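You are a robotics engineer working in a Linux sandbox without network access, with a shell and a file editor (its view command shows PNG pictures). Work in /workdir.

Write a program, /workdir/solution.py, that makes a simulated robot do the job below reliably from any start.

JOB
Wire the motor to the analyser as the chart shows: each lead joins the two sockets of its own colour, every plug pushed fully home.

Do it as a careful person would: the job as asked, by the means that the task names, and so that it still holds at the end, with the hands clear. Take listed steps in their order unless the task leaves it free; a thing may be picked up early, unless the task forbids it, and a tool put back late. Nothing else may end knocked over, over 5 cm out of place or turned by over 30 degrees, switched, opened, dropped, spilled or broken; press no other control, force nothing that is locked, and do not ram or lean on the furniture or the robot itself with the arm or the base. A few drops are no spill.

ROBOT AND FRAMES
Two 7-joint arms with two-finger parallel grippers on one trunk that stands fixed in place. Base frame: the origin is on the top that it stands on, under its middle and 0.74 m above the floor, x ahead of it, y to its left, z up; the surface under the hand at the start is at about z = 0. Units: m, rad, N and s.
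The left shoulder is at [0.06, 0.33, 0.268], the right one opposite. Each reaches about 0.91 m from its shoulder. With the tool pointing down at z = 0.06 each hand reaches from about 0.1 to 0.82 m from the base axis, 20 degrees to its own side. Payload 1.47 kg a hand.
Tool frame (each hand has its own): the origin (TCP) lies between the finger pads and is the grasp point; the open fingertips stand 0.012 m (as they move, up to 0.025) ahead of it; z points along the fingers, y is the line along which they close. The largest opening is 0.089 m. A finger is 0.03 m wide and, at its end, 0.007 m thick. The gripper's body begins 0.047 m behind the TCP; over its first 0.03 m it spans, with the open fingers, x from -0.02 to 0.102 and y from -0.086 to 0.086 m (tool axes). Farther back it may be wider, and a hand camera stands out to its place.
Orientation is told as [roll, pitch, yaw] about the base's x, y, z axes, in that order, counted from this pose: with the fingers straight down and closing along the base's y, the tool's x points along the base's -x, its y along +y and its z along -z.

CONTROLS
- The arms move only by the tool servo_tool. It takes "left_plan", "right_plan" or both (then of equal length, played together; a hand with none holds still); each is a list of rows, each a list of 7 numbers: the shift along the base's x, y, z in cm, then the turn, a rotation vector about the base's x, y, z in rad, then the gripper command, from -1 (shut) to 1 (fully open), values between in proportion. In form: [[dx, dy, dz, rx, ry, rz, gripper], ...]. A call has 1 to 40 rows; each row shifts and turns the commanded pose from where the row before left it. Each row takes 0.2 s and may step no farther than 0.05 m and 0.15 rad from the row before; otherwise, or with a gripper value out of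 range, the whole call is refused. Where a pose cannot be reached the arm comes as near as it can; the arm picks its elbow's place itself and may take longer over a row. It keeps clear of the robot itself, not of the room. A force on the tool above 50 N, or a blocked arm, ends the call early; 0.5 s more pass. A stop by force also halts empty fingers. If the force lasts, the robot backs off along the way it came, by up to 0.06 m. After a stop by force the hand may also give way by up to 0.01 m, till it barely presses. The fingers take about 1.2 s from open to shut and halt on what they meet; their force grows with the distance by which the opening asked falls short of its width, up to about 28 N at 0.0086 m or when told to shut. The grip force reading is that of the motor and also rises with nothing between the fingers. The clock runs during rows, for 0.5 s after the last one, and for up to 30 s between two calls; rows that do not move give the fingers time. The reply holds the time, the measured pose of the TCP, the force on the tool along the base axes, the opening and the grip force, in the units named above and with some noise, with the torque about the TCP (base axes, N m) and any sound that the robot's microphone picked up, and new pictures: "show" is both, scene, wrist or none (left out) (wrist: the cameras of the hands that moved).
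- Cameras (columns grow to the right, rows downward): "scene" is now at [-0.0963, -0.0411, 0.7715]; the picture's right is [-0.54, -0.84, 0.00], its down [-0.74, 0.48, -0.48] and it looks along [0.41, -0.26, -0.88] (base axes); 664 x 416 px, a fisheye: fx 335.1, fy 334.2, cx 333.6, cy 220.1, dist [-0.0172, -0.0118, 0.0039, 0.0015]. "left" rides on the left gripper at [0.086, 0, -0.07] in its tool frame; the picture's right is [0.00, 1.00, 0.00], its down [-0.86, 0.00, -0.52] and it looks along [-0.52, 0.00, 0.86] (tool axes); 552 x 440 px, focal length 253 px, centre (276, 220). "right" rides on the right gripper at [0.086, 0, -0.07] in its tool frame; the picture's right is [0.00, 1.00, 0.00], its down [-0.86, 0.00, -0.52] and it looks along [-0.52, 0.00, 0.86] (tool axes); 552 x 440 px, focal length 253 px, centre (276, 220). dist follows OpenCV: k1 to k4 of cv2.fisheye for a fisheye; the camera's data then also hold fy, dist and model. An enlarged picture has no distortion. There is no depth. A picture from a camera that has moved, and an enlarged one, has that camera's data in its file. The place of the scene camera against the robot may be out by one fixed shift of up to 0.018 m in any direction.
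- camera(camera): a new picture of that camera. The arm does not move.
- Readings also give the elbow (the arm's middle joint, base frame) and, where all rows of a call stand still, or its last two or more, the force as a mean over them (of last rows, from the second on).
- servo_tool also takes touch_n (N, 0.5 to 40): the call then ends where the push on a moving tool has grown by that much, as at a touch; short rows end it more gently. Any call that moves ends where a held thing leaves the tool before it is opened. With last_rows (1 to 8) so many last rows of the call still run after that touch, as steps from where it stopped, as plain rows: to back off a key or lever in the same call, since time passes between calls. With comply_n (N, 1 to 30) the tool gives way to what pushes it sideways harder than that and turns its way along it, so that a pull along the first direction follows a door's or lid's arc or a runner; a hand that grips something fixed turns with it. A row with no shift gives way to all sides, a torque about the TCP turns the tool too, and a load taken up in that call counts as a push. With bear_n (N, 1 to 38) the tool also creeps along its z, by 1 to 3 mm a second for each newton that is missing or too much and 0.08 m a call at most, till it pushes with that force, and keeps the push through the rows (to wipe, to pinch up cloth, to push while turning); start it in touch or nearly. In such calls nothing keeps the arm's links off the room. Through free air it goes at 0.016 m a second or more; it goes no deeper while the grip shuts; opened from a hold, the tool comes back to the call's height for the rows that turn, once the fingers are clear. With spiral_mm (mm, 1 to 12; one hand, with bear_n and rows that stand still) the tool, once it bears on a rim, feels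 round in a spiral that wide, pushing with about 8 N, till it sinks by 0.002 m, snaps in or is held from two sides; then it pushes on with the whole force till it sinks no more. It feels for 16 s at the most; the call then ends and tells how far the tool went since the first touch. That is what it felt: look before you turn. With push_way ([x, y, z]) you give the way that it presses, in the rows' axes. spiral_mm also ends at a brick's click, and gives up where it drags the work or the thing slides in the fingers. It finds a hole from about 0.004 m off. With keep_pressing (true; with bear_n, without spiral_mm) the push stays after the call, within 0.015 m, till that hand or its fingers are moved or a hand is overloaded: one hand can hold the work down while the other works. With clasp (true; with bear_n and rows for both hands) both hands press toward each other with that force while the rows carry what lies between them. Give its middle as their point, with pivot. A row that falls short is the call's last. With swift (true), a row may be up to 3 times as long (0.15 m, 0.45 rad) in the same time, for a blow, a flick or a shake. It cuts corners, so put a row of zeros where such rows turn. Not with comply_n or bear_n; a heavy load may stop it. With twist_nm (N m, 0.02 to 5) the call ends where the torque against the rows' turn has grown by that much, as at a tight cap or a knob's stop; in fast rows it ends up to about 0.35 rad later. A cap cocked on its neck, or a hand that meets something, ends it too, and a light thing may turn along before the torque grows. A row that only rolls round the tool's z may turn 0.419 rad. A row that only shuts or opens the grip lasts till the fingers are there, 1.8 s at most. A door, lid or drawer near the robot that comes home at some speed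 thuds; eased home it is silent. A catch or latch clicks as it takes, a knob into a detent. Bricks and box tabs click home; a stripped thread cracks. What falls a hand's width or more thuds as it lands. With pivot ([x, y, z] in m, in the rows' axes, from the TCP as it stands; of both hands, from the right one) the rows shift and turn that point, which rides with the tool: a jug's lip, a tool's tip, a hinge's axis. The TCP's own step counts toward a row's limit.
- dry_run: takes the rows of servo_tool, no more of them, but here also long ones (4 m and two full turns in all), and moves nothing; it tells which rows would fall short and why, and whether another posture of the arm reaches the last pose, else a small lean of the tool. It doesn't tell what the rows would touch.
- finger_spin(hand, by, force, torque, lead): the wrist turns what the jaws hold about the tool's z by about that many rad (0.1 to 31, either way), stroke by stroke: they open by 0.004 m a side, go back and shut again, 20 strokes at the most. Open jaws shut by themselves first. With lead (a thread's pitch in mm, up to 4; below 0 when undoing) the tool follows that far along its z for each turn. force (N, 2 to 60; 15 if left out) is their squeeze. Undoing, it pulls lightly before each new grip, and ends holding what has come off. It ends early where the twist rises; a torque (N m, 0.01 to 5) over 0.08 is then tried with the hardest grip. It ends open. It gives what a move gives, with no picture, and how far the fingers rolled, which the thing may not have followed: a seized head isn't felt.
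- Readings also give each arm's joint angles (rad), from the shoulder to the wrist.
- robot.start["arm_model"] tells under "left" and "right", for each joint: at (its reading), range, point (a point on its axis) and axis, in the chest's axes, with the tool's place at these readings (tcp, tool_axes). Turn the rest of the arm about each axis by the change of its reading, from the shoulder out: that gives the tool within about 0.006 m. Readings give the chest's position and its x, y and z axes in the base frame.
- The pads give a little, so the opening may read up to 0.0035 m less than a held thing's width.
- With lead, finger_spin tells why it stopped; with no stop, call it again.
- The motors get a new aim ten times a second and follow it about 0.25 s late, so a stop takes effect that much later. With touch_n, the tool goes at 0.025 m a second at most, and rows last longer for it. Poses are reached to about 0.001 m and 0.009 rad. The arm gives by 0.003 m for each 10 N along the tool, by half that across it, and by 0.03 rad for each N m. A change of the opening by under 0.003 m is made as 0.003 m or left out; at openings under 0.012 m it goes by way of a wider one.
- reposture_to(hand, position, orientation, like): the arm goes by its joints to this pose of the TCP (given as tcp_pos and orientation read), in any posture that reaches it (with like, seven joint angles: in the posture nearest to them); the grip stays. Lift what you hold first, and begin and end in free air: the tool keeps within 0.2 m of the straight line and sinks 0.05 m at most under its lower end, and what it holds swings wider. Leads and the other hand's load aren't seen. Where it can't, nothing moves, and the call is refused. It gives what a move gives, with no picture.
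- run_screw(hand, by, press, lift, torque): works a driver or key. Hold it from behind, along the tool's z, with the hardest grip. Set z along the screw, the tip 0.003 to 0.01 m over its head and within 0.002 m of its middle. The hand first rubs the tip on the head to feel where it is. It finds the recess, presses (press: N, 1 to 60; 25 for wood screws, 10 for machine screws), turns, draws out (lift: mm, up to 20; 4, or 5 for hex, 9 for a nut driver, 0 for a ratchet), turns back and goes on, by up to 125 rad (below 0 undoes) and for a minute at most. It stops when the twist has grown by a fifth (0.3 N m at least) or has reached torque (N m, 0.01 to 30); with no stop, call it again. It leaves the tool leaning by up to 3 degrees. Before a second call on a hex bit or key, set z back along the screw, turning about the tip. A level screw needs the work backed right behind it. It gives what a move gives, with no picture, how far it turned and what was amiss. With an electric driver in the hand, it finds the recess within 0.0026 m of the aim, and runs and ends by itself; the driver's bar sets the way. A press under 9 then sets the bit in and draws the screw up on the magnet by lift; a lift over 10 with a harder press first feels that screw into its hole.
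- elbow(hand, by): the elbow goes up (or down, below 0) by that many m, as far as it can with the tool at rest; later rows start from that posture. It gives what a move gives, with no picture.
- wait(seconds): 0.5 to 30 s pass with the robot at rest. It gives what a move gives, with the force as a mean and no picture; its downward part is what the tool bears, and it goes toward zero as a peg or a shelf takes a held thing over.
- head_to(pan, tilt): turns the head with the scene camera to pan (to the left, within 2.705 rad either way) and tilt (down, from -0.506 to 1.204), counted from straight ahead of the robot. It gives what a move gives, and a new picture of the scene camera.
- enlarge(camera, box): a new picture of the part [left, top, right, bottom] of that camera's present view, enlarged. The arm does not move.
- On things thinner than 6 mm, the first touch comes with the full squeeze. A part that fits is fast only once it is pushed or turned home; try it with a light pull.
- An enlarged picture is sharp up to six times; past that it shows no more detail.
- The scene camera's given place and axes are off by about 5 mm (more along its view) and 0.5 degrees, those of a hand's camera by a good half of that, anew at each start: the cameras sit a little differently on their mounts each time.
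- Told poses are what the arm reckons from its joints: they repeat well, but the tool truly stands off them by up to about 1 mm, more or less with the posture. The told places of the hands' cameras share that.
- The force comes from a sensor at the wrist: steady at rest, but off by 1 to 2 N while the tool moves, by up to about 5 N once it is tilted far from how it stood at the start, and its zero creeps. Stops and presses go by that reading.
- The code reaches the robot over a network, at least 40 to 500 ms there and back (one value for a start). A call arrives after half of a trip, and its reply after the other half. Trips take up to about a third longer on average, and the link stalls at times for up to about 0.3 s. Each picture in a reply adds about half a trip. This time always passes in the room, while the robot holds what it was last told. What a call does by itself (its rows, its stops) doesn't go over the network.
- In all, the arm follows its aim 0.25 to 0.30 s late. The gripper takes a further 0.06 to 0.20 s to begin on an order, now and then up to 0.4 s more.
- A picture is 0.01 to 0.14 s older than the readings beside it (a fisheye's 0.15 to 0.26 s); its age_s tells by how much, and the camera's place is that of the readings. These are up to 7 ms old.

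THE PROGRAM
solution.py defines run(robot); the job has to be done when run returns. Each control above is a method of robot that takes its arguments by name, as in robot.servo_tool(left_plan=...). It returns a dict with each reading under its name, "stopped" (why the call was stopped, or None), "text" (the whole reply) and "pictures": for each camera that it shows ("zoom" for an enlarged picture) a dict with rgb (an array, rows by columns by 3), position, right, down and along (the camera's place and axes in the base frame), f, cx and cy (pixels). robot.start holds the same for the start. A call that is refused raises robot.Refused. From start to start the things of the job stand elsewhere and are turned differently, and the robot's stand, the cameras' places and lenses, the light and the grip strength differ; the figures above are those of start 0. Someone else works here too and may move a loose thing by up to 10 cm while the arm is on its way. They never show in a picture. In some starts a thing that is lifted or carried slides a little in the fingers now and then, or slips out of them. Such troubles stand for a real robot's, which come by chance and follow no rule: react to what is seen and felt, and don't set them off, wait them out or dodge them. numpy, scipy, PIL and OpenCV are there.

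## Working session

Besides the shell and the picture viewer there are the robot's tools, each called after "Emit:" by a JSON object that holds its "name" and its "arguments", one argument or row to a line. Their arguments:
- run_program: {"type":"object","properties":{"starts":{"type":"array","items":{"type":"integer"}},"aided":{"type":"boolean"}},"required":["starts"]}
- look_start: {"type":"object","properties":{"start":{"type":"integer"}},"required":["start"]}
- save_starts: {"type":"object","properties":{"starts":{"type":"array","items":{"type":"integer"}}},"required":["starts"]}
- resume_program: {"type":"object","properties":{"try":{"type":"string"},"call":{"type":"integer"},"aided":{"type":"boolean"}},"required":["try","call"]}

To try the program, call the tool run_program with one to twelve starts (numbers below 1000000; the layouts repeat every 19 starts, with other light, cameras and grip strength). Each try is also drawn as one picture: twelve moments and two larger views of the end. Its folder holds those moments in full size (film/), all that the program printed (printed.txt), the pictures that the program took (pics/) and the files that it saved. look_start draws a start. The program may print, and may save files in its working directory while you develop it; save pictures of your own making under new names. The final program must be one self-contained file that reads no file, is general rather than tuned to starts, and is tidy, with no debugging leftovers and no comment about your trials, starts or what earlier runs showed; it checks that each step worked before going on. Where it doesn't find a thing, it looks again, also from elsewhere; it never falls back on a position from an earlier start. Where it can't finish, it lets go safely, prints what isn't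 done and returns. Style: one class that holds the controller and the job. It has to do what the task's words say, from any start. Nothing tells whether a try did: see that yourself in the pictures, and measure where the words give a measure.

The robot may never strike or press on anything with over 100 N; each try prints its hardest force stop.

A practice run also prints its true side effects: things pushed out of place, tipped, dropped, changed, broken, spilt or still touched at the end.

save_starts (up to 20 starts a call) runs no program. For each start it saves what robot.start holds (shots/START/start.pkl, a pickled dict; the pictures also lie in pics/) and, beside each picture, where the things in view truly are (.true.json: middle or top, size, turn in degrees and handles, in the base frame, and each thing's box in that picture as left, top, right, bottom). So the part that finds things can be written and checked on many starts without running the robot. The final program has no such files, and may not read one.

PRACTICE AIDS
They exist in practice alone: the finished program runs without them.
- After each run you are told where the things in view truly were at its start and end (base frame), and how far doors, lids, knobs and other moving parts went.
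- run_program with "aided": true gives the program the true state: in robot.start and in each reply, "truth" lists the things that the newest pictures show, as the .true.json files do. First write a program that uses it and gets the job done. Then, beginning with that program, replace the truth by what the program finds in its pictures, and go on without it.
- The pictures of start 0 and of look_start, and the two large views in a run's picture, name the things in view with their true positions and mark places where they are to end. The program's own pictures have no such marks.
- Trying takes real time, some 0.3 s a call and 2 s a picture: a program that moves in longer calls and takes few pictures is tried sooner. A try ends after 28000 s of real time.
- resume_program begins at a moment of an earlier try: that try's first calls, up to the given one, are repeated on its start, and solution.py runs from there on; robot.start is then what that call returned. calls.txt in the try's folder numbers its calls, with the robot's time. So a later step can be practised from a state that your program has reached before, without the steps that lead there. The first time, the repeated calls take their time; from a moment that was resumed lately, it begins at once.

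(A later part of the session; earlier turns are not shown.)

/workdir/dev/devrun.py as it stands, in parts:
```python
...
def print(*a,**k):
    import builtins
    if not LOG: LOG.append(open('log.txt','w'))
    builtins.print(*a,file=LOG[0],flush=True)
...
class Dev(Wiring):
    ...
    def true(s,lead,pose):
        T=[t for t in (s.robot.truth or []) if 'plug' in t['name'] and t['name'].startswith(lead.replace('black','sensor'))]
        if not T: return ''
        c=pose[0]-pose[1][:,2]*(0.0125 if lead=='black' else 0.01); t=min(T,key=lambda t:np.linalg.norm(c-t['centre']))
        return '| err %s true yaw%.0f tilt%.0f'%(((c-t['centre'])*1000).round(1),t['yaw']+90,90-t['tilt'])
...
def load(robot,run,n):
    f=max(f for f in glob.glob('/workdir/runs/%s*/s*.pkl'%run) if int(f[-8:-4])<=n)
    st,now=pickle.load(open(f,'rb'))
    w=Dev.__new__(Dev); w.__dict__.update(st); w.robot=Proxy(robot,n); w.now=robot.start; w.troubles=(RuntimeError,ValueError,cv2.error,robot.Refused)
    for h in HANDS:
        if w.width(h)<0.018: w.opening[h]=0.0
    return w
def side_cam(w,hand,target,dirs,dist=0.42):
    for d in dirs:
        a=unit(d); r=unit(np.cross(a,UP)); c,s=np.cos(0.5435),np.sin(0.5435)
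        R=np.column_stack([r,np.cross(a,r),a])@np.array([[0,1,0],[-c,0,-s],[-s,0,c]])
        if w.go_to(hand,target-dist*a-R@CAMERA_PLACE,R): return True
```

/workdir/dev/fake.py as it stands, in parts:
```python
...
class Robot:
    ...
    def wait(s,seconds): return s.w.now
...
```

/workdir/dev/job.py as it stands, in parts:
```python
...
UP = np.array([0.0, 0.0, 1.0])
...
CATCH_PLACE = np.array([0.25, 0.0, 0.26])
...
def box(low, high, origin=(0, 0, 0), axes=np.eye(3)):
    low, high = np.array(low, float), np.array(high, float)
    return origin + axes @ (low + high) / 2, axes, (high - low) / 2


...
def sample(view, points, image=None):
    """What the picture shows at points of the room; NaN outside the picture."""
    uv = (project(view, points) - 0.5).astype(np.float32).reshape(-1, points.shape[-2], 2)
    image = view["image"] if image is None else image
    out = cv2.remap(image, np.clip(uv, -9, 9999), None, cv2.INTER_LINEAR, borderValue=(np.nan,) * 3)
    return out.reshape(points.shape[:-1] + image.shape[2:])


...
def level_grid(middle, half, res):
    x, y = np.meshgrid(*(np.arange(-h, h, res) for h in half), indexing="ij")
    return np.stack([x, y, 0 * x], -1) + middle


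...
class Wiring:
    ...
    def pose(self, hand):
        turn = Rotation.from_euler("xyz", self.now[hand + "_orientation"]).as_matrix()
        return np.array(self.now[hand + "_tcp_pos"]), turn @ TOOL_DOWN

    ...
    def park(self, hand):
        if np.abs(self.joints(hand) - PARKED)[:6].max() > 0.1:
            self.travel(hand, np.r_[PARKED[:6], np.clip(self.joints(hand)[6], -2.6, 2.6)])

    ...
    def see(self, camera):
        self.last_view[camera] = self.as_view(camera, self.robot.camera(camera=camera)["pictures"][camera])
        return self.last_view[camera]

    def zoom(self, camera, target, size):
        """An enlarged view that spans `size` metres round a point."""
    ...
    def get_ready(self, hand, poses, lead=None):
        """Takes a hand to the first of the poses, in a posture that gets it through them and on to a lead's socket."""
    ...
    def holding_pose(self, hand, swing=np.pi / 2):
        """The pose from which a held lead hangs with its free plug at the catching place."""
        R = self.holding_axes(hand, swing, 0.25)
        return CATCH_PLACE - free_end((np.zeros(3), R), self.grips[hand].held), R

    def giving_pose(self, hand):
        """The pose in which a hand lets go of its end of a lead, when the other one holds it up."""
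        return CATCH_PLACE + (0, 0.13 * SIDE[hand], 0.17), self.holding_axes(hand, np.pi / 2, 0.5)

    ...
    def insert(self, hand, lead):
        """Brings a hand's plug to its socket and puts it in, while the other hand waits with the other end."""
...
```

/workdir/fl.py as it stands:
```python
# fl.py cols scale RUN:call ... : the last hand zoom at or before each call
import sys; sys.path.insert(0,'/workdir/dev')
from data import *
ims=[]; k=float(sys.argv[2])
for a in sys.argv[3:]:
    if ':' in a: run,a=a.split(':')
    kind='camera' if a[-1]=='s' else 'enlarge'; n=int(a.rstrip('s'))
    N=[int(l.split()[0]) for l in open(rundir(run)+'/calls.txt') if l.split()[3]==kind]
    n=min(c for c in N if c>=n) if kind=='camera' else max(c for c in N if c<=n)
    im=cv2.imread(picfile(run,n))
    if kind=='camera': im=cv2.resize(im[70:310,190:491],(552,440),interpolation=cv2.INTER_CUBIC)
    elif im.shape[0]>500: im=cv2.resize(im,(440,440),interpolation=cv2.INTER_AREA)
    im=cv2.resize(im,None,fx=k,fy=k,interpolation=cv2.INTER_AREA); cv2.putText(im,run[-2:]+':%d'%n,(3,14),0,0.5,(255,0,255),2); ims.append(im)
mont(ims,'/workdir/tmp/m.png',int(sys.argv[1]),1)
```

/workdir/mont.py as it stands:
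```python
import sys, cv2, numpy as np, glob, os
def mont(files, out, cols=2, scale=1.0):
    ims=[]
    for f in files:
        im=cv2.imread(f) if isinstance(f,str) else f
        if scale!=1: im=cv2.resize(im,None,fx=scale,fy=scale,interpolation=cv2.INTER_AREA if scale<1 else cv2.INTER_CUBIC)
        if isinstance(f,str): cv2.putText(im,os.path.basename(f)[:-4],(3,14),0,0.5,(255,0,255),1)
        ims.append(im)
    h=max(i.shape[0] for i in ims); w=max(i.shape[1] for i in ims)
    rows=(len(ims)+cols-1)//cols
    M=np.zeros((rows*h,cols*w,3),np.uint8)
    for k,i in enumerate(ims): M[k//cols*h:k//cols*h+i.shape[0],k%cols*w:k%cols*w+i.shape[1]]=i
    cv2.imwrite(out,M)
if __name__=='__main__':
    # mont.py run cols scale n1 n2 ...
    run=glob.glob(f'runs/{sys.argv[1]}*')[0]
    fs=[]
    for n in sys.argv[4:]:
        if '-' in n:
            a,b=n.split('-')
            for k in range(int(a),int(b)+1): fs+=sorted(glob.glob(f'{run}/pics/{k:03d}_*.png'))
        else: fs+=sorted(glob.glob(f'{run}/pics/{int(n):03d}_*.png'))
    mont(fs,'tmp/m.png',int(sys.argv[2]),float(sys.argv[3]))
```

View /workdir/tmp/m.png

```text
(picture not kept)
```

```bash
cd /workdir; ls runs/037_start41/film
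```

```text
00_0s.png
01_69s.png
02_142s.png
03_249s.png
04_444s.png
05_548s.png
06_668s.png
07_823s.png
08_1062s.png
09_1175s.png
10_1288s.png
11_1345s.png
```

View /workdir/runs/037_start41/film/11_1345s.png

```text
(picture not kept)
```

View /workdir/runs/037_start41/film.png

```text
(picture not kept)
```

```bash
cd /workdir; cat > solution.py <<'EOF'
import sys; sys.path.insert(0,'/workdir/dev'); import devrun
from devrun import *
def run(robot):
    w=load(robot,'037_start41',580)
    w.now=robot.wait(seconds=3)
    h='left'
    p=w.pose(h)[0]
    print(p,w.pose(h)[1])
    w.see('left'); w.see('scene')
    w.zoom('scene',p-0.05*UP,0.3)
    w.zoom('left',p-0.05*UP,0.2)
    pl=w.holding_pose(h,1.57)
    w.park('right'); w.get_ready(h,[pl,w.giving_pose(h)])
    w.dangling=[box((-0.01, -0.01, -0.02), (0.01, 0.01, 0.3), CATCH_PLACE)]
    w.now=robot.wait(seconds=3)
    T=np.array([0.25,0.0,0.52])
    for dirs in ([(0,1,0),(0.3,1,0)],[(-0.7,0.7,0),(-0.8,0.5,-0.2)],[(0.5,1,0),(0.7,0.7,0)]):
        if side_cam(w,'right',T,dirs,0.3): w.zoom('right',T,0.3)
    w.see('left')
EOF
sed -n 578,584p runs/037_start41/calls.txt | cut -c1-150
```

```text
578 1115.8 s servo_tool
579 1117.0 s wait
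580 1117.3 s camera
581 1120.5 s servo_tool
582 1122.5 s reposture_to
583 1124.8 s reposture_to
584 1129.5 s wait
```

Emit:
{"name": "resume_program", "arguments": {
  "try": "037_start41",
  "call": 579,
  "aided": true
}}

```text
start 41: the program ran to its end; ended at 1141 s after 19 calls; force stops 0; side effects: c lead is still touched; c lead is still touched; picture: runs/038_start41/film.png
truly, at the start (base frame, m): blue phase lead middle [0.409, -0.269, 0.003]; blue phase plug middle [0.317, -0.213, 0.006], turned 69.0 degrees; blue phase plug middle [0.302, -0.252, 0.006], turned 69.0 degrees; yellow phase lead middle [0.446, 0.405, 0.003]; yellow phase plug middle [0.338, 0.412, 0.006], turned 98.0 degrees; yellow phase plug middle [0.343, 0.37, 0.006], turned 98.0 degrees; orange phase lead middle [0.383, 0.21, 0.02]; orange phase plug middle [0.346, 0.253, 0.006], turned 56.0 degrees; orange phase plug middle [0.323, 0.218, 0.006], turned 56.0 degrees; sensor lead middle [0.36, -0.365, 0.003]; sensor plug middle [0.275, -0.301, 0.006], turned 64.0 degrees; sensor plug middle [0.257, -0.339, 0.006], turned 64.0 degrees; wiring chart middle [0.531, 0.077, 0.133], turned -88.0 degrees; motor test rig middle [0.25, 0.013, 0.027], turned -91.0 degrees
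truly, at the end (base frame, m): blue phase lead middle [0.229, 0.043, 0.08]; blue phase plug middle [0.214, -0.05, 0.055], turned -88.0 degrees; yellow phase lead middle [0.219, 0.02, 0.068]; yellow phase plug middle [0.215, 0.108, 0.055], turned -83.0 degrees; yellow phase plug middle [0.213, -0.08, 0.055], turned -124.0 degrees; orange phase lead middle [0.252, -0.001, 0.548]; orange phase plug middle [0.25, 0.048, 0.581], turned 0.0 degrees; orange phase plug middle [0.239, 0.001, 0.41], turned 80.0 degrees; sensor lead middle [0.151, 0.025, 0.102]; sensor plug middle [0.214, -0.018, 0.058], turned -92.0 degrees; sensor plug middle [0.215, 0.046, 0.058], turned -90.0 degrees
```

```bash
cd /workdir; cat runs/038_start41/log.txt; ls runs/038_start41/pics/*.png | tail -9; python3 - <<'EOF'
import cv2,glob,sys
sys.path.insert(0,'/workdir/dev')
from data import *
fs=sorted(glob.glob('/workdir/runs/038_start41/pics/*.png'))[-8:]
ims=[cv2.resize(cv2.imread(f),(552,440)) for f in fs]
mont(ims,'/workdir/tmp/m.png',3,1)
EOF
```

```text
[0.3434 0.2518 0.4196] [[-0.8293  0.5588 -0.0033]
 [ 0.5589  0.8293 -0.0014]
 [ 0.002  -0.003  -1.    ]]
   #586 refused reposture_to it found no way there; nothing moved {'hand': 'right', 'position': [0.25, -0.196, 0.483], 'orientation': [3.142, 1.027, 1.571], 'like': [1.429, -1.653, -1.354, 2.699, -2.284, -0.657, 1.086]} [[2.164, 0.607, -2.454, 1.101, 0.967, 2.384, 1.943], [0.862, -0.826, -0.883, 2.215, -1.049, 0.391, 0.916]]
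#586 t1131 FAIL Ref it found no way there; nothing moved ['travel:815']
   #587 refused reposture_to it found no way there; nothing moved {'hand': 'right', 'position': [0.194, -0.187, 0.483], 'orientation': [3.142, 1.027, 1.279], 'like': [1.014, -1.9, -1.263, 3.042, -2.281, -0.378, 1.146]} [[2.164, 0.607, -2.454, 1.101, 0.967, 2.384, 1.943], [0.862, -0.826, -0.883, 2.215, -1.049, 0.391, 0.916]]
#587 t1131 FAIL Ref it found no way there; nothing moved ['travel:815']
   #589 refused reposture_to it found no way there; nothing moved {'hand': 'right', 'position': [0.388, -0.138, 0.483], 'orientation': [-3.142, 1.027, 2.356], 'like': [2.052, -1.757, -1.283, 2.117, 0.458, 1.22, -1.374]} [[2.164, 0.607, -2.454, 1.101, 0.967, 2.384, 1.943], [1.442, -1.267, -1.086, 2.173, -0.257, 0.791, -0.257]]
#589 t1136 FAIL Ref it found no way there; nothing moved ['travel:815']
#592 t1140 FAIL Run no free way for the arm ['travel:804']
runs/038_start41/pics/638_scene.png
runs/038_start41/pics/639_zoom.png
runs/038_start41/pics/640_zoom.png
runs/038_start41/pics/645_scene.png
runs/038_start41/pics/647_scene.png
runs/038_start41/pics/650_scene.png
runs/038_start41/pics/652_zoom.png
runs/038_start41/pics/653_scene.png
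runs/038_start41/pics/654_left.png
```

View /workdir/tmp/m.png

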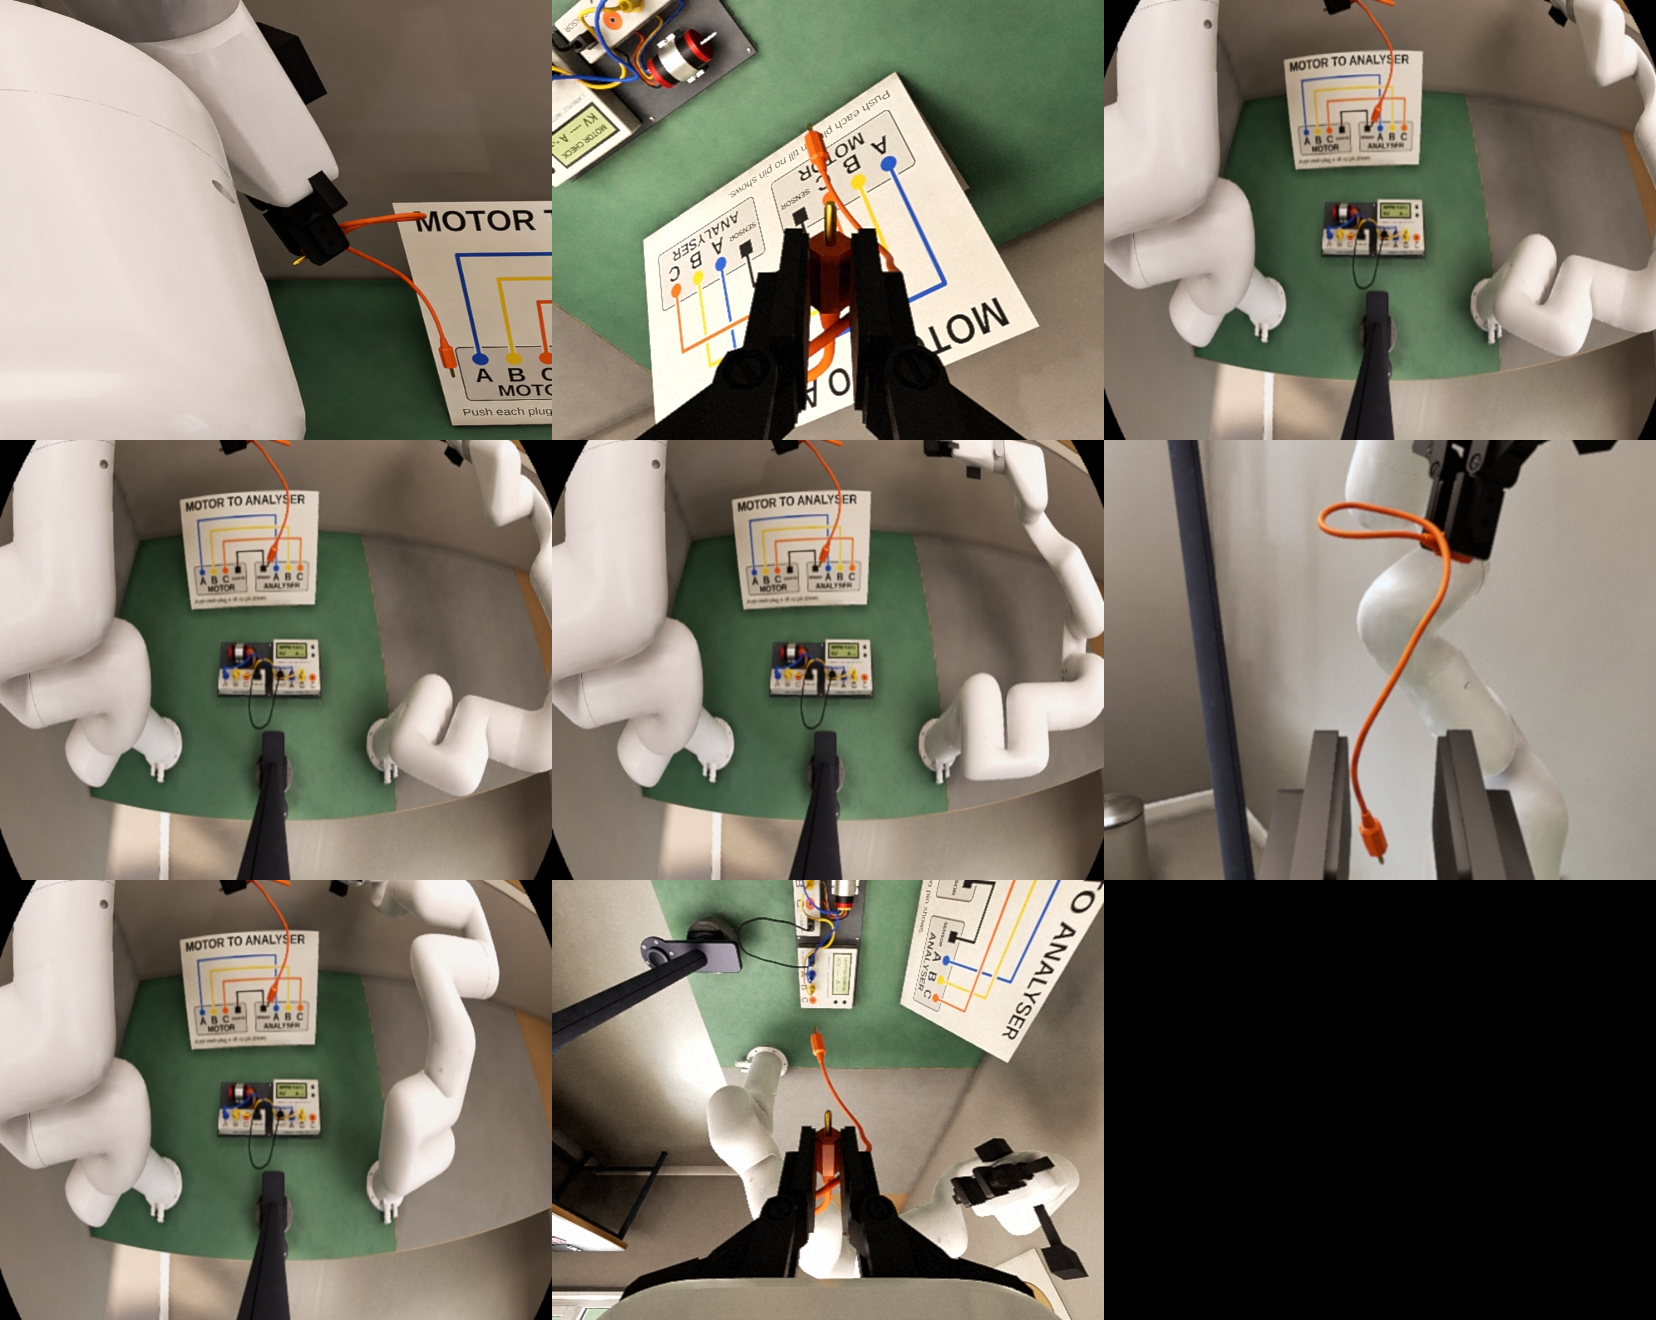

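```bash
cd /workdir; ls shots | head -50 | tr '\n' ' '; ls shots/0 shots/0/pics; python3 - <<'EOF'
import json,glob
for s in range(19):
    f=glob.glob('/workdir/shots/%d/pics/*scene*.true.json'%s)
    T=json.load(open(f[0]))
    T=T if isinstance(T,list) else T.get('things',T)
    print(s,[(t['name'].split()[0],round(t['centre'][2],3),[round(x,2) for x in t['size']]) for t in T if t['name'].endswith('lead')])
EOF
```

```text
0 1 10 11 12 13 14 15 16 17 18 2 3 4 5 6 7 8 9 shots/0:
pics
start.pkl

shots/0/pics:
000_left.json
000_left.png
000_left.true.json
000_right.json
000_right.png
000_right.true.json
000_scene.json
000_scene.png
000_scene.true.jsonTraceback (most recent call last):
  File "<stdin>", line 6, in <module>
KeyError: 'size'
```

```bash
cd /workdir; python3 fl.py 4 0.72 037_start38:184s 037_start38:203 037_start38:207 037_start38:212 037_start38:228s 037_start38:234 037_start38:238 037_start38:243 037_start38:365s 037_start38:373 037_start38:377 037_start38:401s
```

```text
(no output)
```

View /workdir/tmp/m.png

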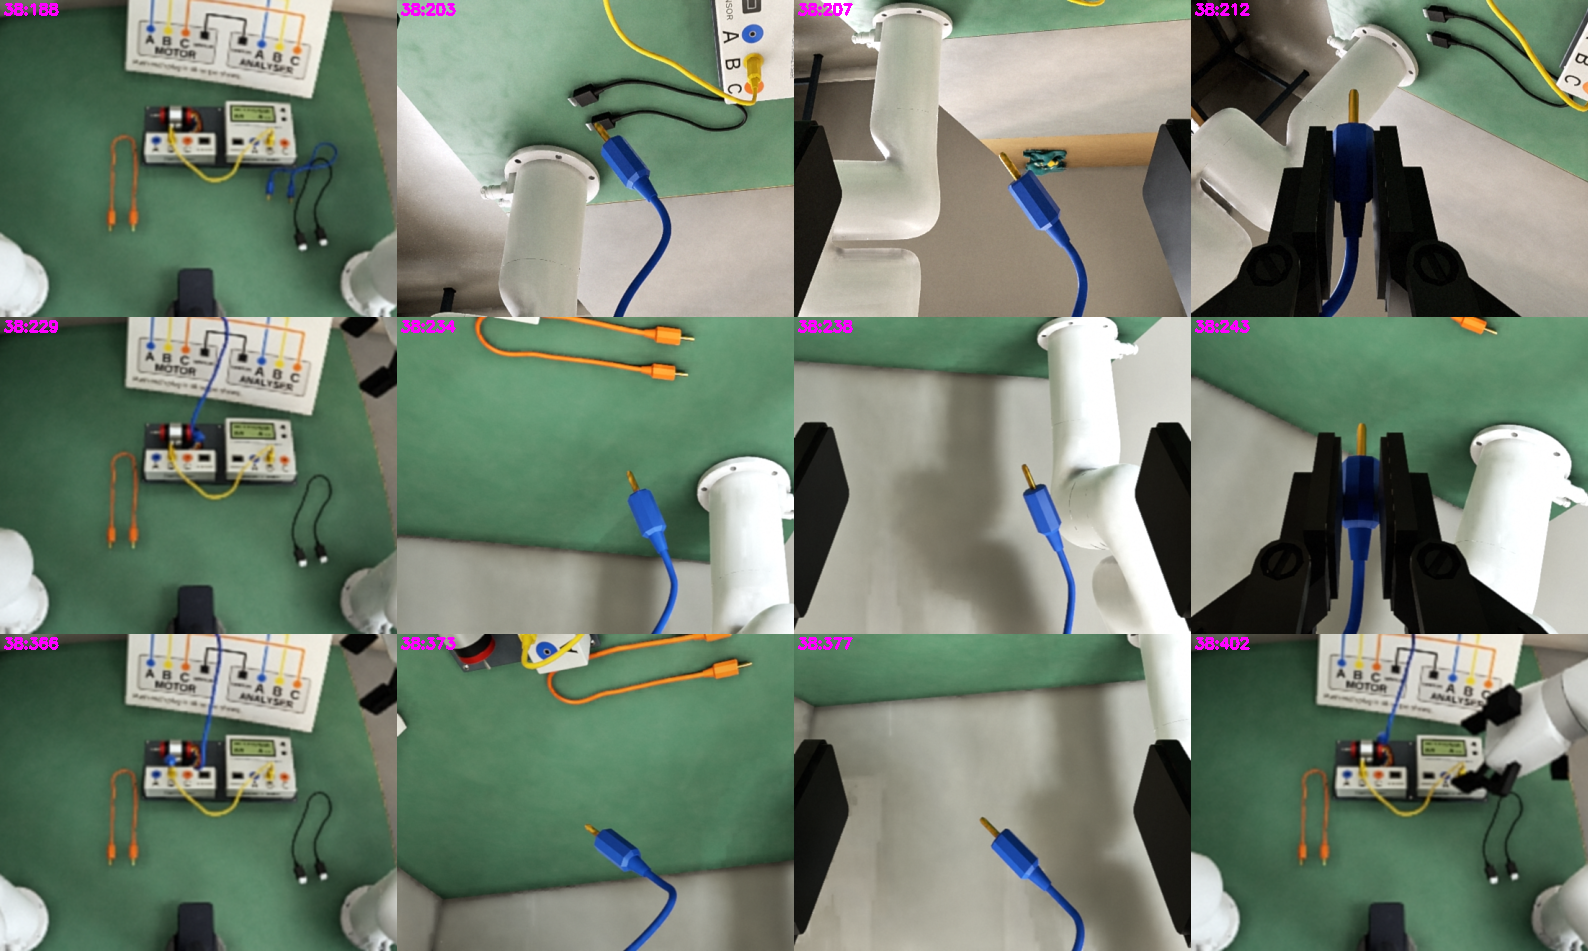

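```bash
cd /workdir; python3 - <<'EOF'
import json,glob,sys,pickle
sys.path.insert(0,'/workdir/dev')
from data import *
ims=[]
for s in range(19):
    T=json.load(open('/workdir/shots/%d/pics/000_scene.true.json'%s))
    T=T if isinstance(T,list) else T.get('things',T)
    if s==0: print([t for t in T if t['name'].endswith('lead')][0])
    print(s,[(t['name'].split()[0][:3],round(t['centre'][2],3)) for t in T if t['name'].endswith('lead') and t['centre'][2]>0.0035],[(t['name'].split()[0][:3],round(t['centre'][2],3)) for t in T if t['name'].endswith('plug') and t['centre'][2]>0.0075])
    st=pickle.load(open('/workdir/shots/%d/start.pkl'%s,'rb'))
    pic=st['pictures']['scene']; v=dict(pic,position=np.array(pic['position']),axes=np.column_stack([pic['right'],pic['down'],pic['along']]),image=np.float32(pic['rgb'])/255)
    g=level_grid((0.3,0,0.005),(0.26,0.5),0.002)[::-1,::-1]
    im=np.uint8(np.nan_to_num(sample(v,g))*255)[...,::-1].copy(); cv2.putText(im,str(s),(3,16),0,0.6,(255,0,255),2); ims.append(im)
mont(ims,'/workdir/tmp/m.png',4,1)
EOF
```

```text
{'name': 'blue phase lead', 'centre': [0.315, -0.233, 0.004], 'corners': [[0.278, -0.15, 0.006], [0.34, -0.296, 0.003], [0.362, -0.284, 0.002], [0.283, -0.151, 0.006]], 'top_z': 0.006, 'box': [283, 187, 323, 234]}
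0 [('blu', 0.004)] []
1 [('yel', 0.008)] []
2 [] []
3 [('ora', 0.02)] []
4 [] []
5 [] []
6 [] []
7 [('blu', 0.025)] []
8 [] []
9 [] []
10 [('blu', 0.005)] []
11 [('blu', 0.042)] []
12 [] []
13 [('blu', 0.005)] []
14 [] []
15 [('blu', 0.005)] []
16 [] []
17 [] []
18 [('ora', 0.004)] []
```

View /workdir/tmp/m.png

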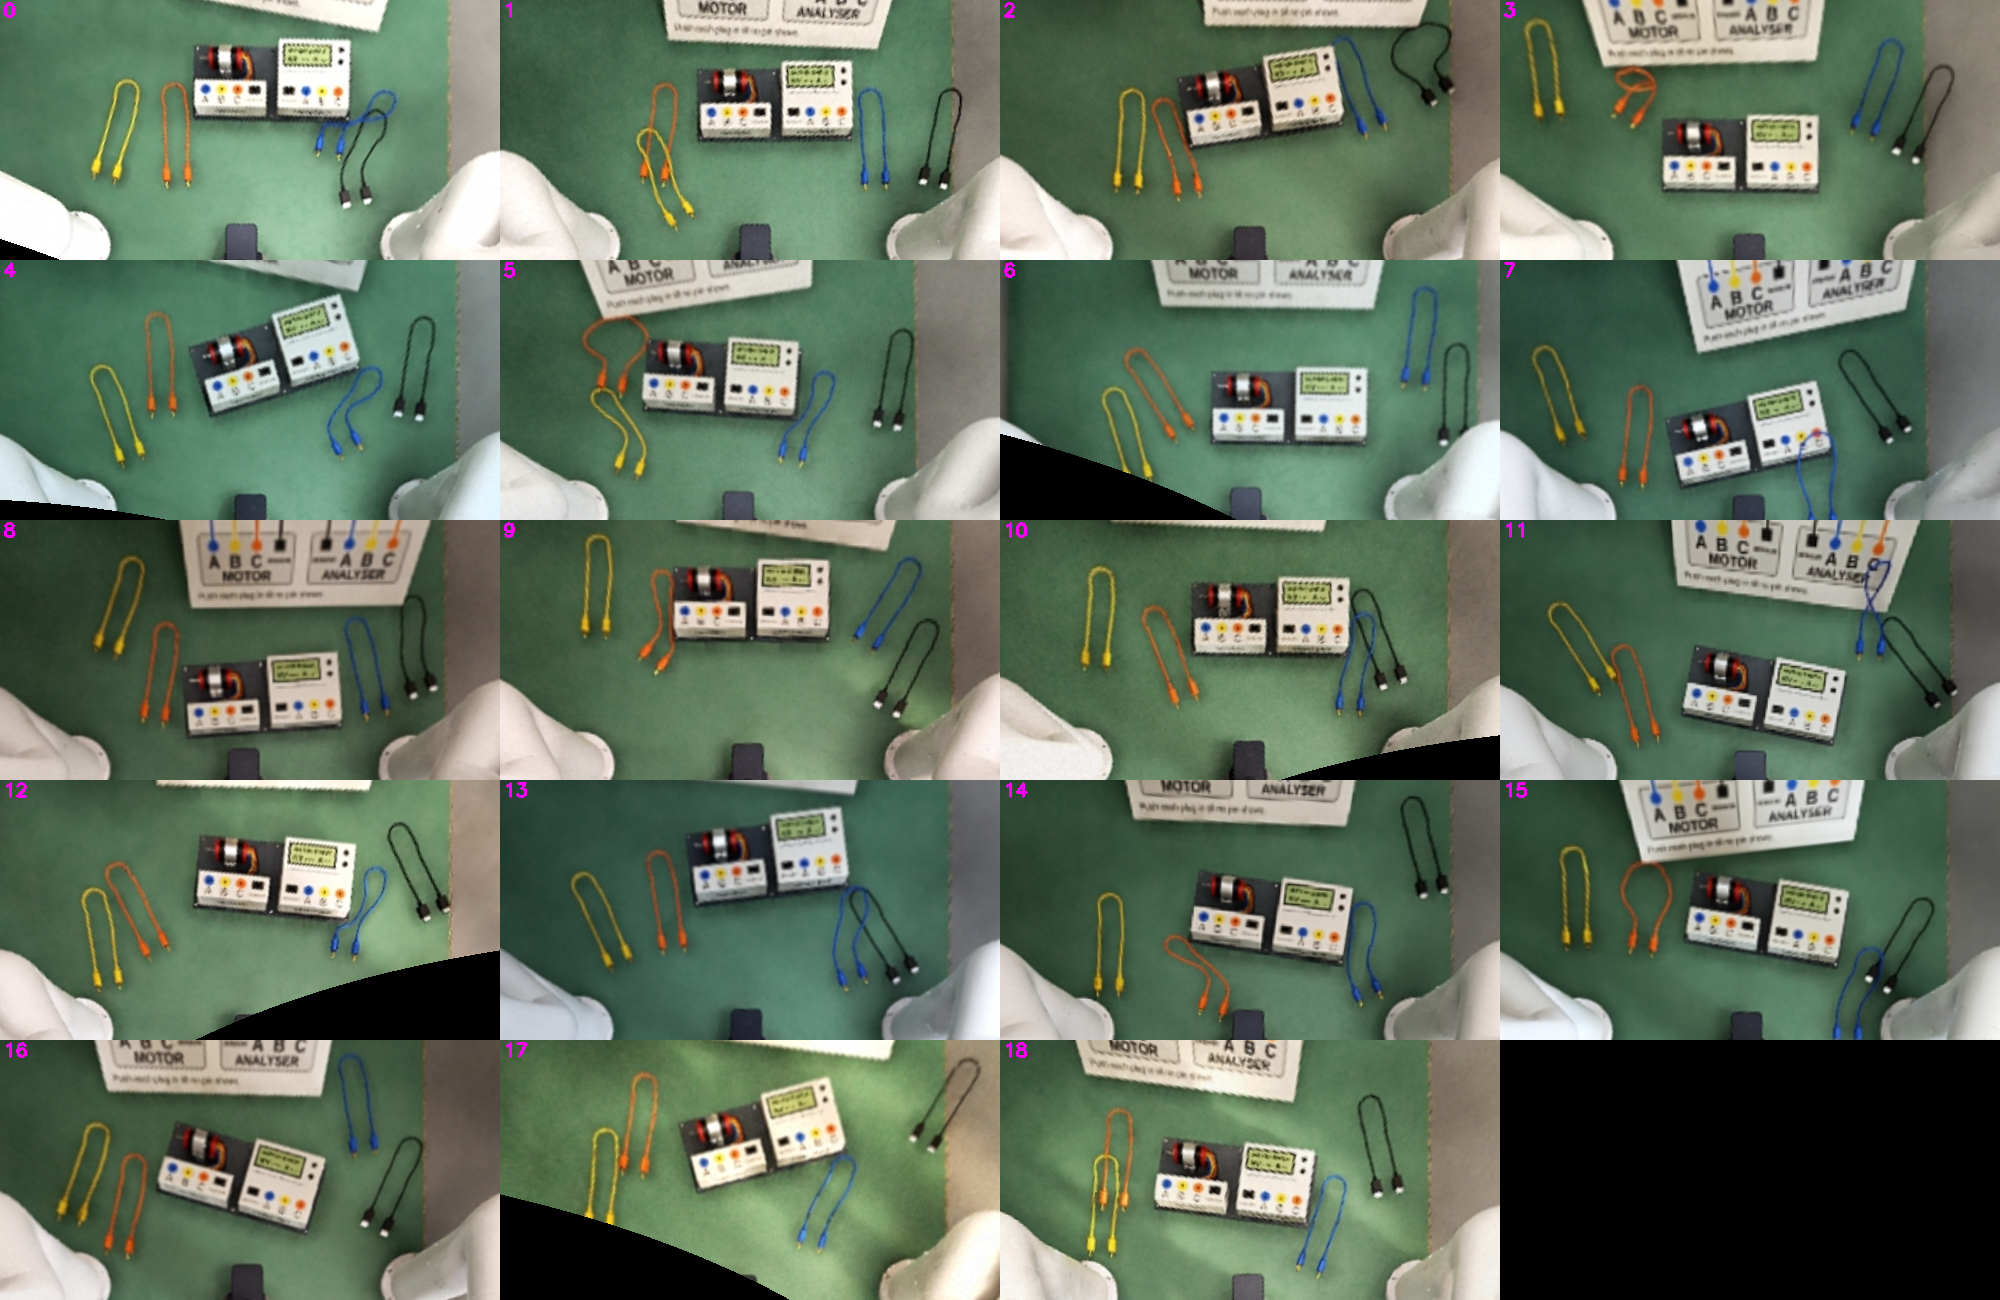

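```bash
cd /workdir; cat dev/data.py dev/off.py dev/ed.py; grep -h CAUGHT runs/03[4-7]*/log.txt | cut -c1-110
```

```text
import sys,pickle,json,time,types,glob,os; sys.path[:0]=['/workdir/dev','/workdir']
from job import *
import job
from mont import mont
np.set_printoptions(precision=4,suppress=True,linewidth=200)
def W(s=0): return Wiring(types.SimpleNamespace(Refused=KeyError,start=pickle.load(open(f'/workdir/shots/{s%19}/start.pkl','rb'))))
def truth(s): return json.load(open(f'/workdir/shots/{s%19}/pics/000_scene.true.json'))['things']
def load(f,cam='scene'):
    p=json.load(open(f[:-4]+'.json')); p={k:(np.array(v) if isinstance(v,list) else v) for k,v in p.items()}
    p['rgb']=cv2.imread(f)[...,::-1].copy()
    v=dict(p,camera=cam,axes=np.column_stack([p['right'],p['down'],p['along']]),image=np.float32(p['rgb'])/255,mount=np.eye(3))
    if cam!='scene':
        c,s=np.cos(0.5435),np.sin(0.5435)
        v['mount']=v['axes']@np.array([[0,1,0],[-c,0,-s],[-s,0,c]]); v['tcp']=v['position']-v['mount']@CAMERA_PLACE; v['width']=0.03
    return v
def thaw(v): return dict(v,image=levelled(v['rgb']))
def draw(view,items,scale=1,crop=None,reach=None):
    im=cv2.resize(view['rgb'][...,::-1],None,fx=scale,fy=scale,interpolation=cv2.INTER_CUBIC); allp=[]
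    for parts,pose in items:
        pts,n,k=outline(view,parts,pose); uv=project(view,pts@pose[1].T+pose[0])*scale; allp.append(uv)
        for u in uv:
            if np.abs(u).max()<1e4: cv2.circle(im,(int(u[0]),int(u[1])),1,(255,0,255),-1)
        if reach:
            _,_,f,st,_=edges(view,parts,pose,reach)
            for u,a in zip(f*scale,st):
                if a>0.3: cv2.circle(im,(int(u[0]),int(u[1])),1,(255,255,0),-1)
    if crop:
        c=np.vstack(allp).mean(0); im=cv2.getRectSubPix(im,(crop,crop),(float(c[0]),float(c[1])))
    return im
def why(w,hand,q,floor=0.0):
    "name of the tightest constraint for one posture"
    b=w.balls(hand,q); mv=BALL_LINK>=2; c=b[mv]; r=(BALL_RADIUS+BALL_MARGIN)[mv]; L=BALL_LINK[mv]; out={}
    names=['post']*3+['wall']*(len(w.room)-4)+['chart']+['rig']*3+['plug']*18
    for n,bx in zip(names,w.obstacles()):
        g=box_gap(c,[bx])-r; out['%s%d'%(n,L[g.argmin()])]=min(g.min(),out.get('%s%d'%(n,L[g.argmin()]),1))
    o=HANDS[hand=='left']; ob=w.balls(o,w.joints(o)); out['arm']=(np.linalg.norm(c[:,None]-ob,axis=-1)-BALL_RADIUS-0.02-r[:,None]).min()
    g=c[:,2]-r; out['table%d'%L[g.argmin()]]=g.min()
    i,j=SELF_PAIRS; out['self']=(np.linalg.norm(b[i]-b[j],axis=-1)-BALL_RADIUS[i]-BALL_RADIUS[j]-0.01).min()
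    lo,hi=w.limits[hand].T; e=np.minimum(q-lo,hi-q); out['q%d'%(e.argmin()+1)]=0.15*(e.min()-0.04)
    k=min(out,key=out.get); return k,out[k]
def whyway(w,hand,q,poses):
    worst=(why(w,hand,q),0); S=steps(poses,0.035,0.2)
    for n,(p,R) in enumerate(S):
        a=w.follow(hand,q,p,R); c=why(w,hand,a); sm=0.2*(0.55-np.abs(a-q).max()); q=a
        if sm<c[1]: c=('jump',sm)
        if c[1]<worst[0][1]: worst=(c,(n+1)/len(S))
        if c[1]<-0.03: break
    return '%s:%.0f@%.1f'%(worst[0][0],worst[0][1]*1000,worst[1])
def rundir(run): return sorted(glob.glob('/workdir/runs/%s*'%run))[0]
def picfile(run,n):
    d=rundir(run); calls=[int(l.split()[0]) for l in open(d+'/calls.txt') if l.split()[3] in('head_to','camera','enlarge')]
    fs=[f for f in sorted(glob.glob(d+'/pics/*.png'),key=lambda f:int(os.path.basename(f).split('_')[0])) if '/000_' not in f]
    return dict(zip(calls[::-1],fs[::-1]))[n]
def V(run,n):
    v=pickle.load(open('%s/v%04d.pkl'%(rundir(run),n),'rb')); v['rgb']=cv2.imread(picfile(run,n))[...,::-1].copy(); return thaw(v)
def S(run,n):
    st,now=pickle.load(open('%s/s%04d.pkl'%(rundir(run),n),'rb')); w=Wiring.__new__(Wiring); w.__dict__.update(st); w.now=now; w.bench=None; return w
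import sys; sys.path.insert(0,'/workdir/dev')
from data import *
def setup(s):
    w=W(s); T=truth(s)
    rig=[t for t in T if t['name']=='motor test rig'][0]; ch=[t for t in T if t['name']=='wiring chart'][0]
    w.rig=(np.array(rig['centre'])*[1,1,0],about(2,np.radians(rig['yaw']+90)))
    A=about(2,np.radians(ch['yaw']+90)); foot=np.array(ch['centre'])*[1,1,0]-A[:,0]*0.0965
    w.room=w.room[:3]+[box((-1,0.53,-1),(2,2,2)),box((0.7,-2,-1),(2,2,2)),box((0,-0.21,0),(0.1,0.21,0.283),foot,A@about(1,0.36))]
    w.now=dict(w.now)
    for h in HANDS: put(w,h,PARKED)
    for b in ROUND_SOCKETS:
        w.sockets.update({(l,b):y for l,y in zip(PHASES,ROUND_SOCKETS[b])}); w.sockets['black',b]=FLAT_SOCKETS[b]
    for t in T:
        if 'plug' in t['name']:
            lead=t['name'].split()[0].replace('sensor','black'); a=np.radians(t['yaw']+90); d=np.array([np.cos(a),np.sin(a),0])
            w.loose.setdefault(lead,[]).append(((np.r_[t['centre'][:2],0.0065]+d*(0.0125 if lead=='black' else 0.01),plug_axes(d)),None))
    def travel(h,q):
        if w.route(h,w.joints(h),q) is None: raise RuntimeError('no route')
        put(w,h,q)
    w.travel=travel
    return w
def put(w,h,q):
    p,R=w.forward(h,q); w.now[h+'_joint angles']=np.array(q); w.now[h+'_tcp_pos']=p; w.now[h+'_orientation']=Rotation.from_matrix(R@TOOL_DOWN).as_euler('xyz')
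def sub(p,*pairs):
    p='/workdir/dev/parts/'+p.replace('.py','')+'.py' if not p.startswith('dev') else '/workdir/'+p
    s=open(p).read()
    for a,b in pairs:
        if isinstance(a,tuple):
            i=s.index(a[0]); j=s.index(a[1],i) if a[1] else len(s); s=s[:i]+b+s[j:]
        else:
            assert s.count(a)==1,(p,a,s.count(a)); s=s.replace(a,b)
    open(p,'w').write(s)
#46 t98 CAUGHT left w0.0172 [-11.3 0.0 30.9] b35.0 | err [-0.3 -0.6 -1. ] true yaw69 tilt85
#60 t111 CAUGHT right w0.0137 [-11.0 0.0 31.4] b35.2 | err [ 0.  -3.1  1.6] true yaw-78 tilt86
#95 t178 CAUGHT left w0.0128 [-10.2 0.0 30.9] b35.2 | err [ 0.  -0.1  0.2] true yaw151 tilt71
#228 t444 CAUGHT left w0.0168 [-11.3 0.0 30.8] b35.2 | err [-0.4 -0.5 -0.5] true yaw73 tilt86
#288 t548 CAUGHT right w0.0172 [-10.9 0.0 31.5] b35.1 | err [-2.2 -3.4  0.3] true yaw248 tilt72
#46 t100 CAUGHT left w0.0131 [-11.1 0.0 31.2] b34.7 | err [0.5 1.9 1.4] true yaw74 tilt85
#77 t161 CAUGHT right w0.0131 [-11.6 0.0 30.9] b35.1 | err [-0.   0.6  0.1] true yaw227 tilt76
#212 t433 CAUGHT left w0.0137 [-11.3 0.0 31.2] b34.8 | err [0.2 1.4 0.7] true yaw63 tilt53
#243 t492 CAUGHT right w0.0131 [-10.7 0.0 30.9] b35.1 | err [  2.6 -15.9  -0.7] true yaw211 tilt62
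#55 t107 CAUGHT right w0.0137 [-11.1 0.0 30.7] b35.0 | err [-1.1 -2.9 -0.2] true yaw253 tilt85
#94 t178 CAUGHT left w0.0137 [-10.3 0.0 32.0] b31.2 | err [0.5 1.4 0.1] true yaw55 tilt70
#225 t442 CAUGHT left w0.0168 [-11.5 0.0 31.3] b35.1 | err [ 0.3 -0.1 -0.1] true yaw74 tilt85
#293 t561 CAUGHT right w0.0168 [-10.5 0.0 31.3] b31.0 | err [-1.9 -2.1 -0.8] true yaw253 tilt73
#425 t821 CAUGHT left w0.0137 [-11.4 0.0 30.3] b35.2 | err [-0.2  1.2 -0.2] true yaw106 tilt85
#464 t891 CAUGHT right w0.0132 [-10.5 0.0 32.4] b31.3 | err [-0.6 -3.5  1. ] true yaw-72 tilt73
```

```bash
cd /workdir; python3 fl.py 3 0.8 037_start41:247 037_start41:249 037_start41:251 037_start41:257 037_start41:259 037_start41:261 037_start41:284 037_start41:286 037_start41:288
```

```text
(no output)
```

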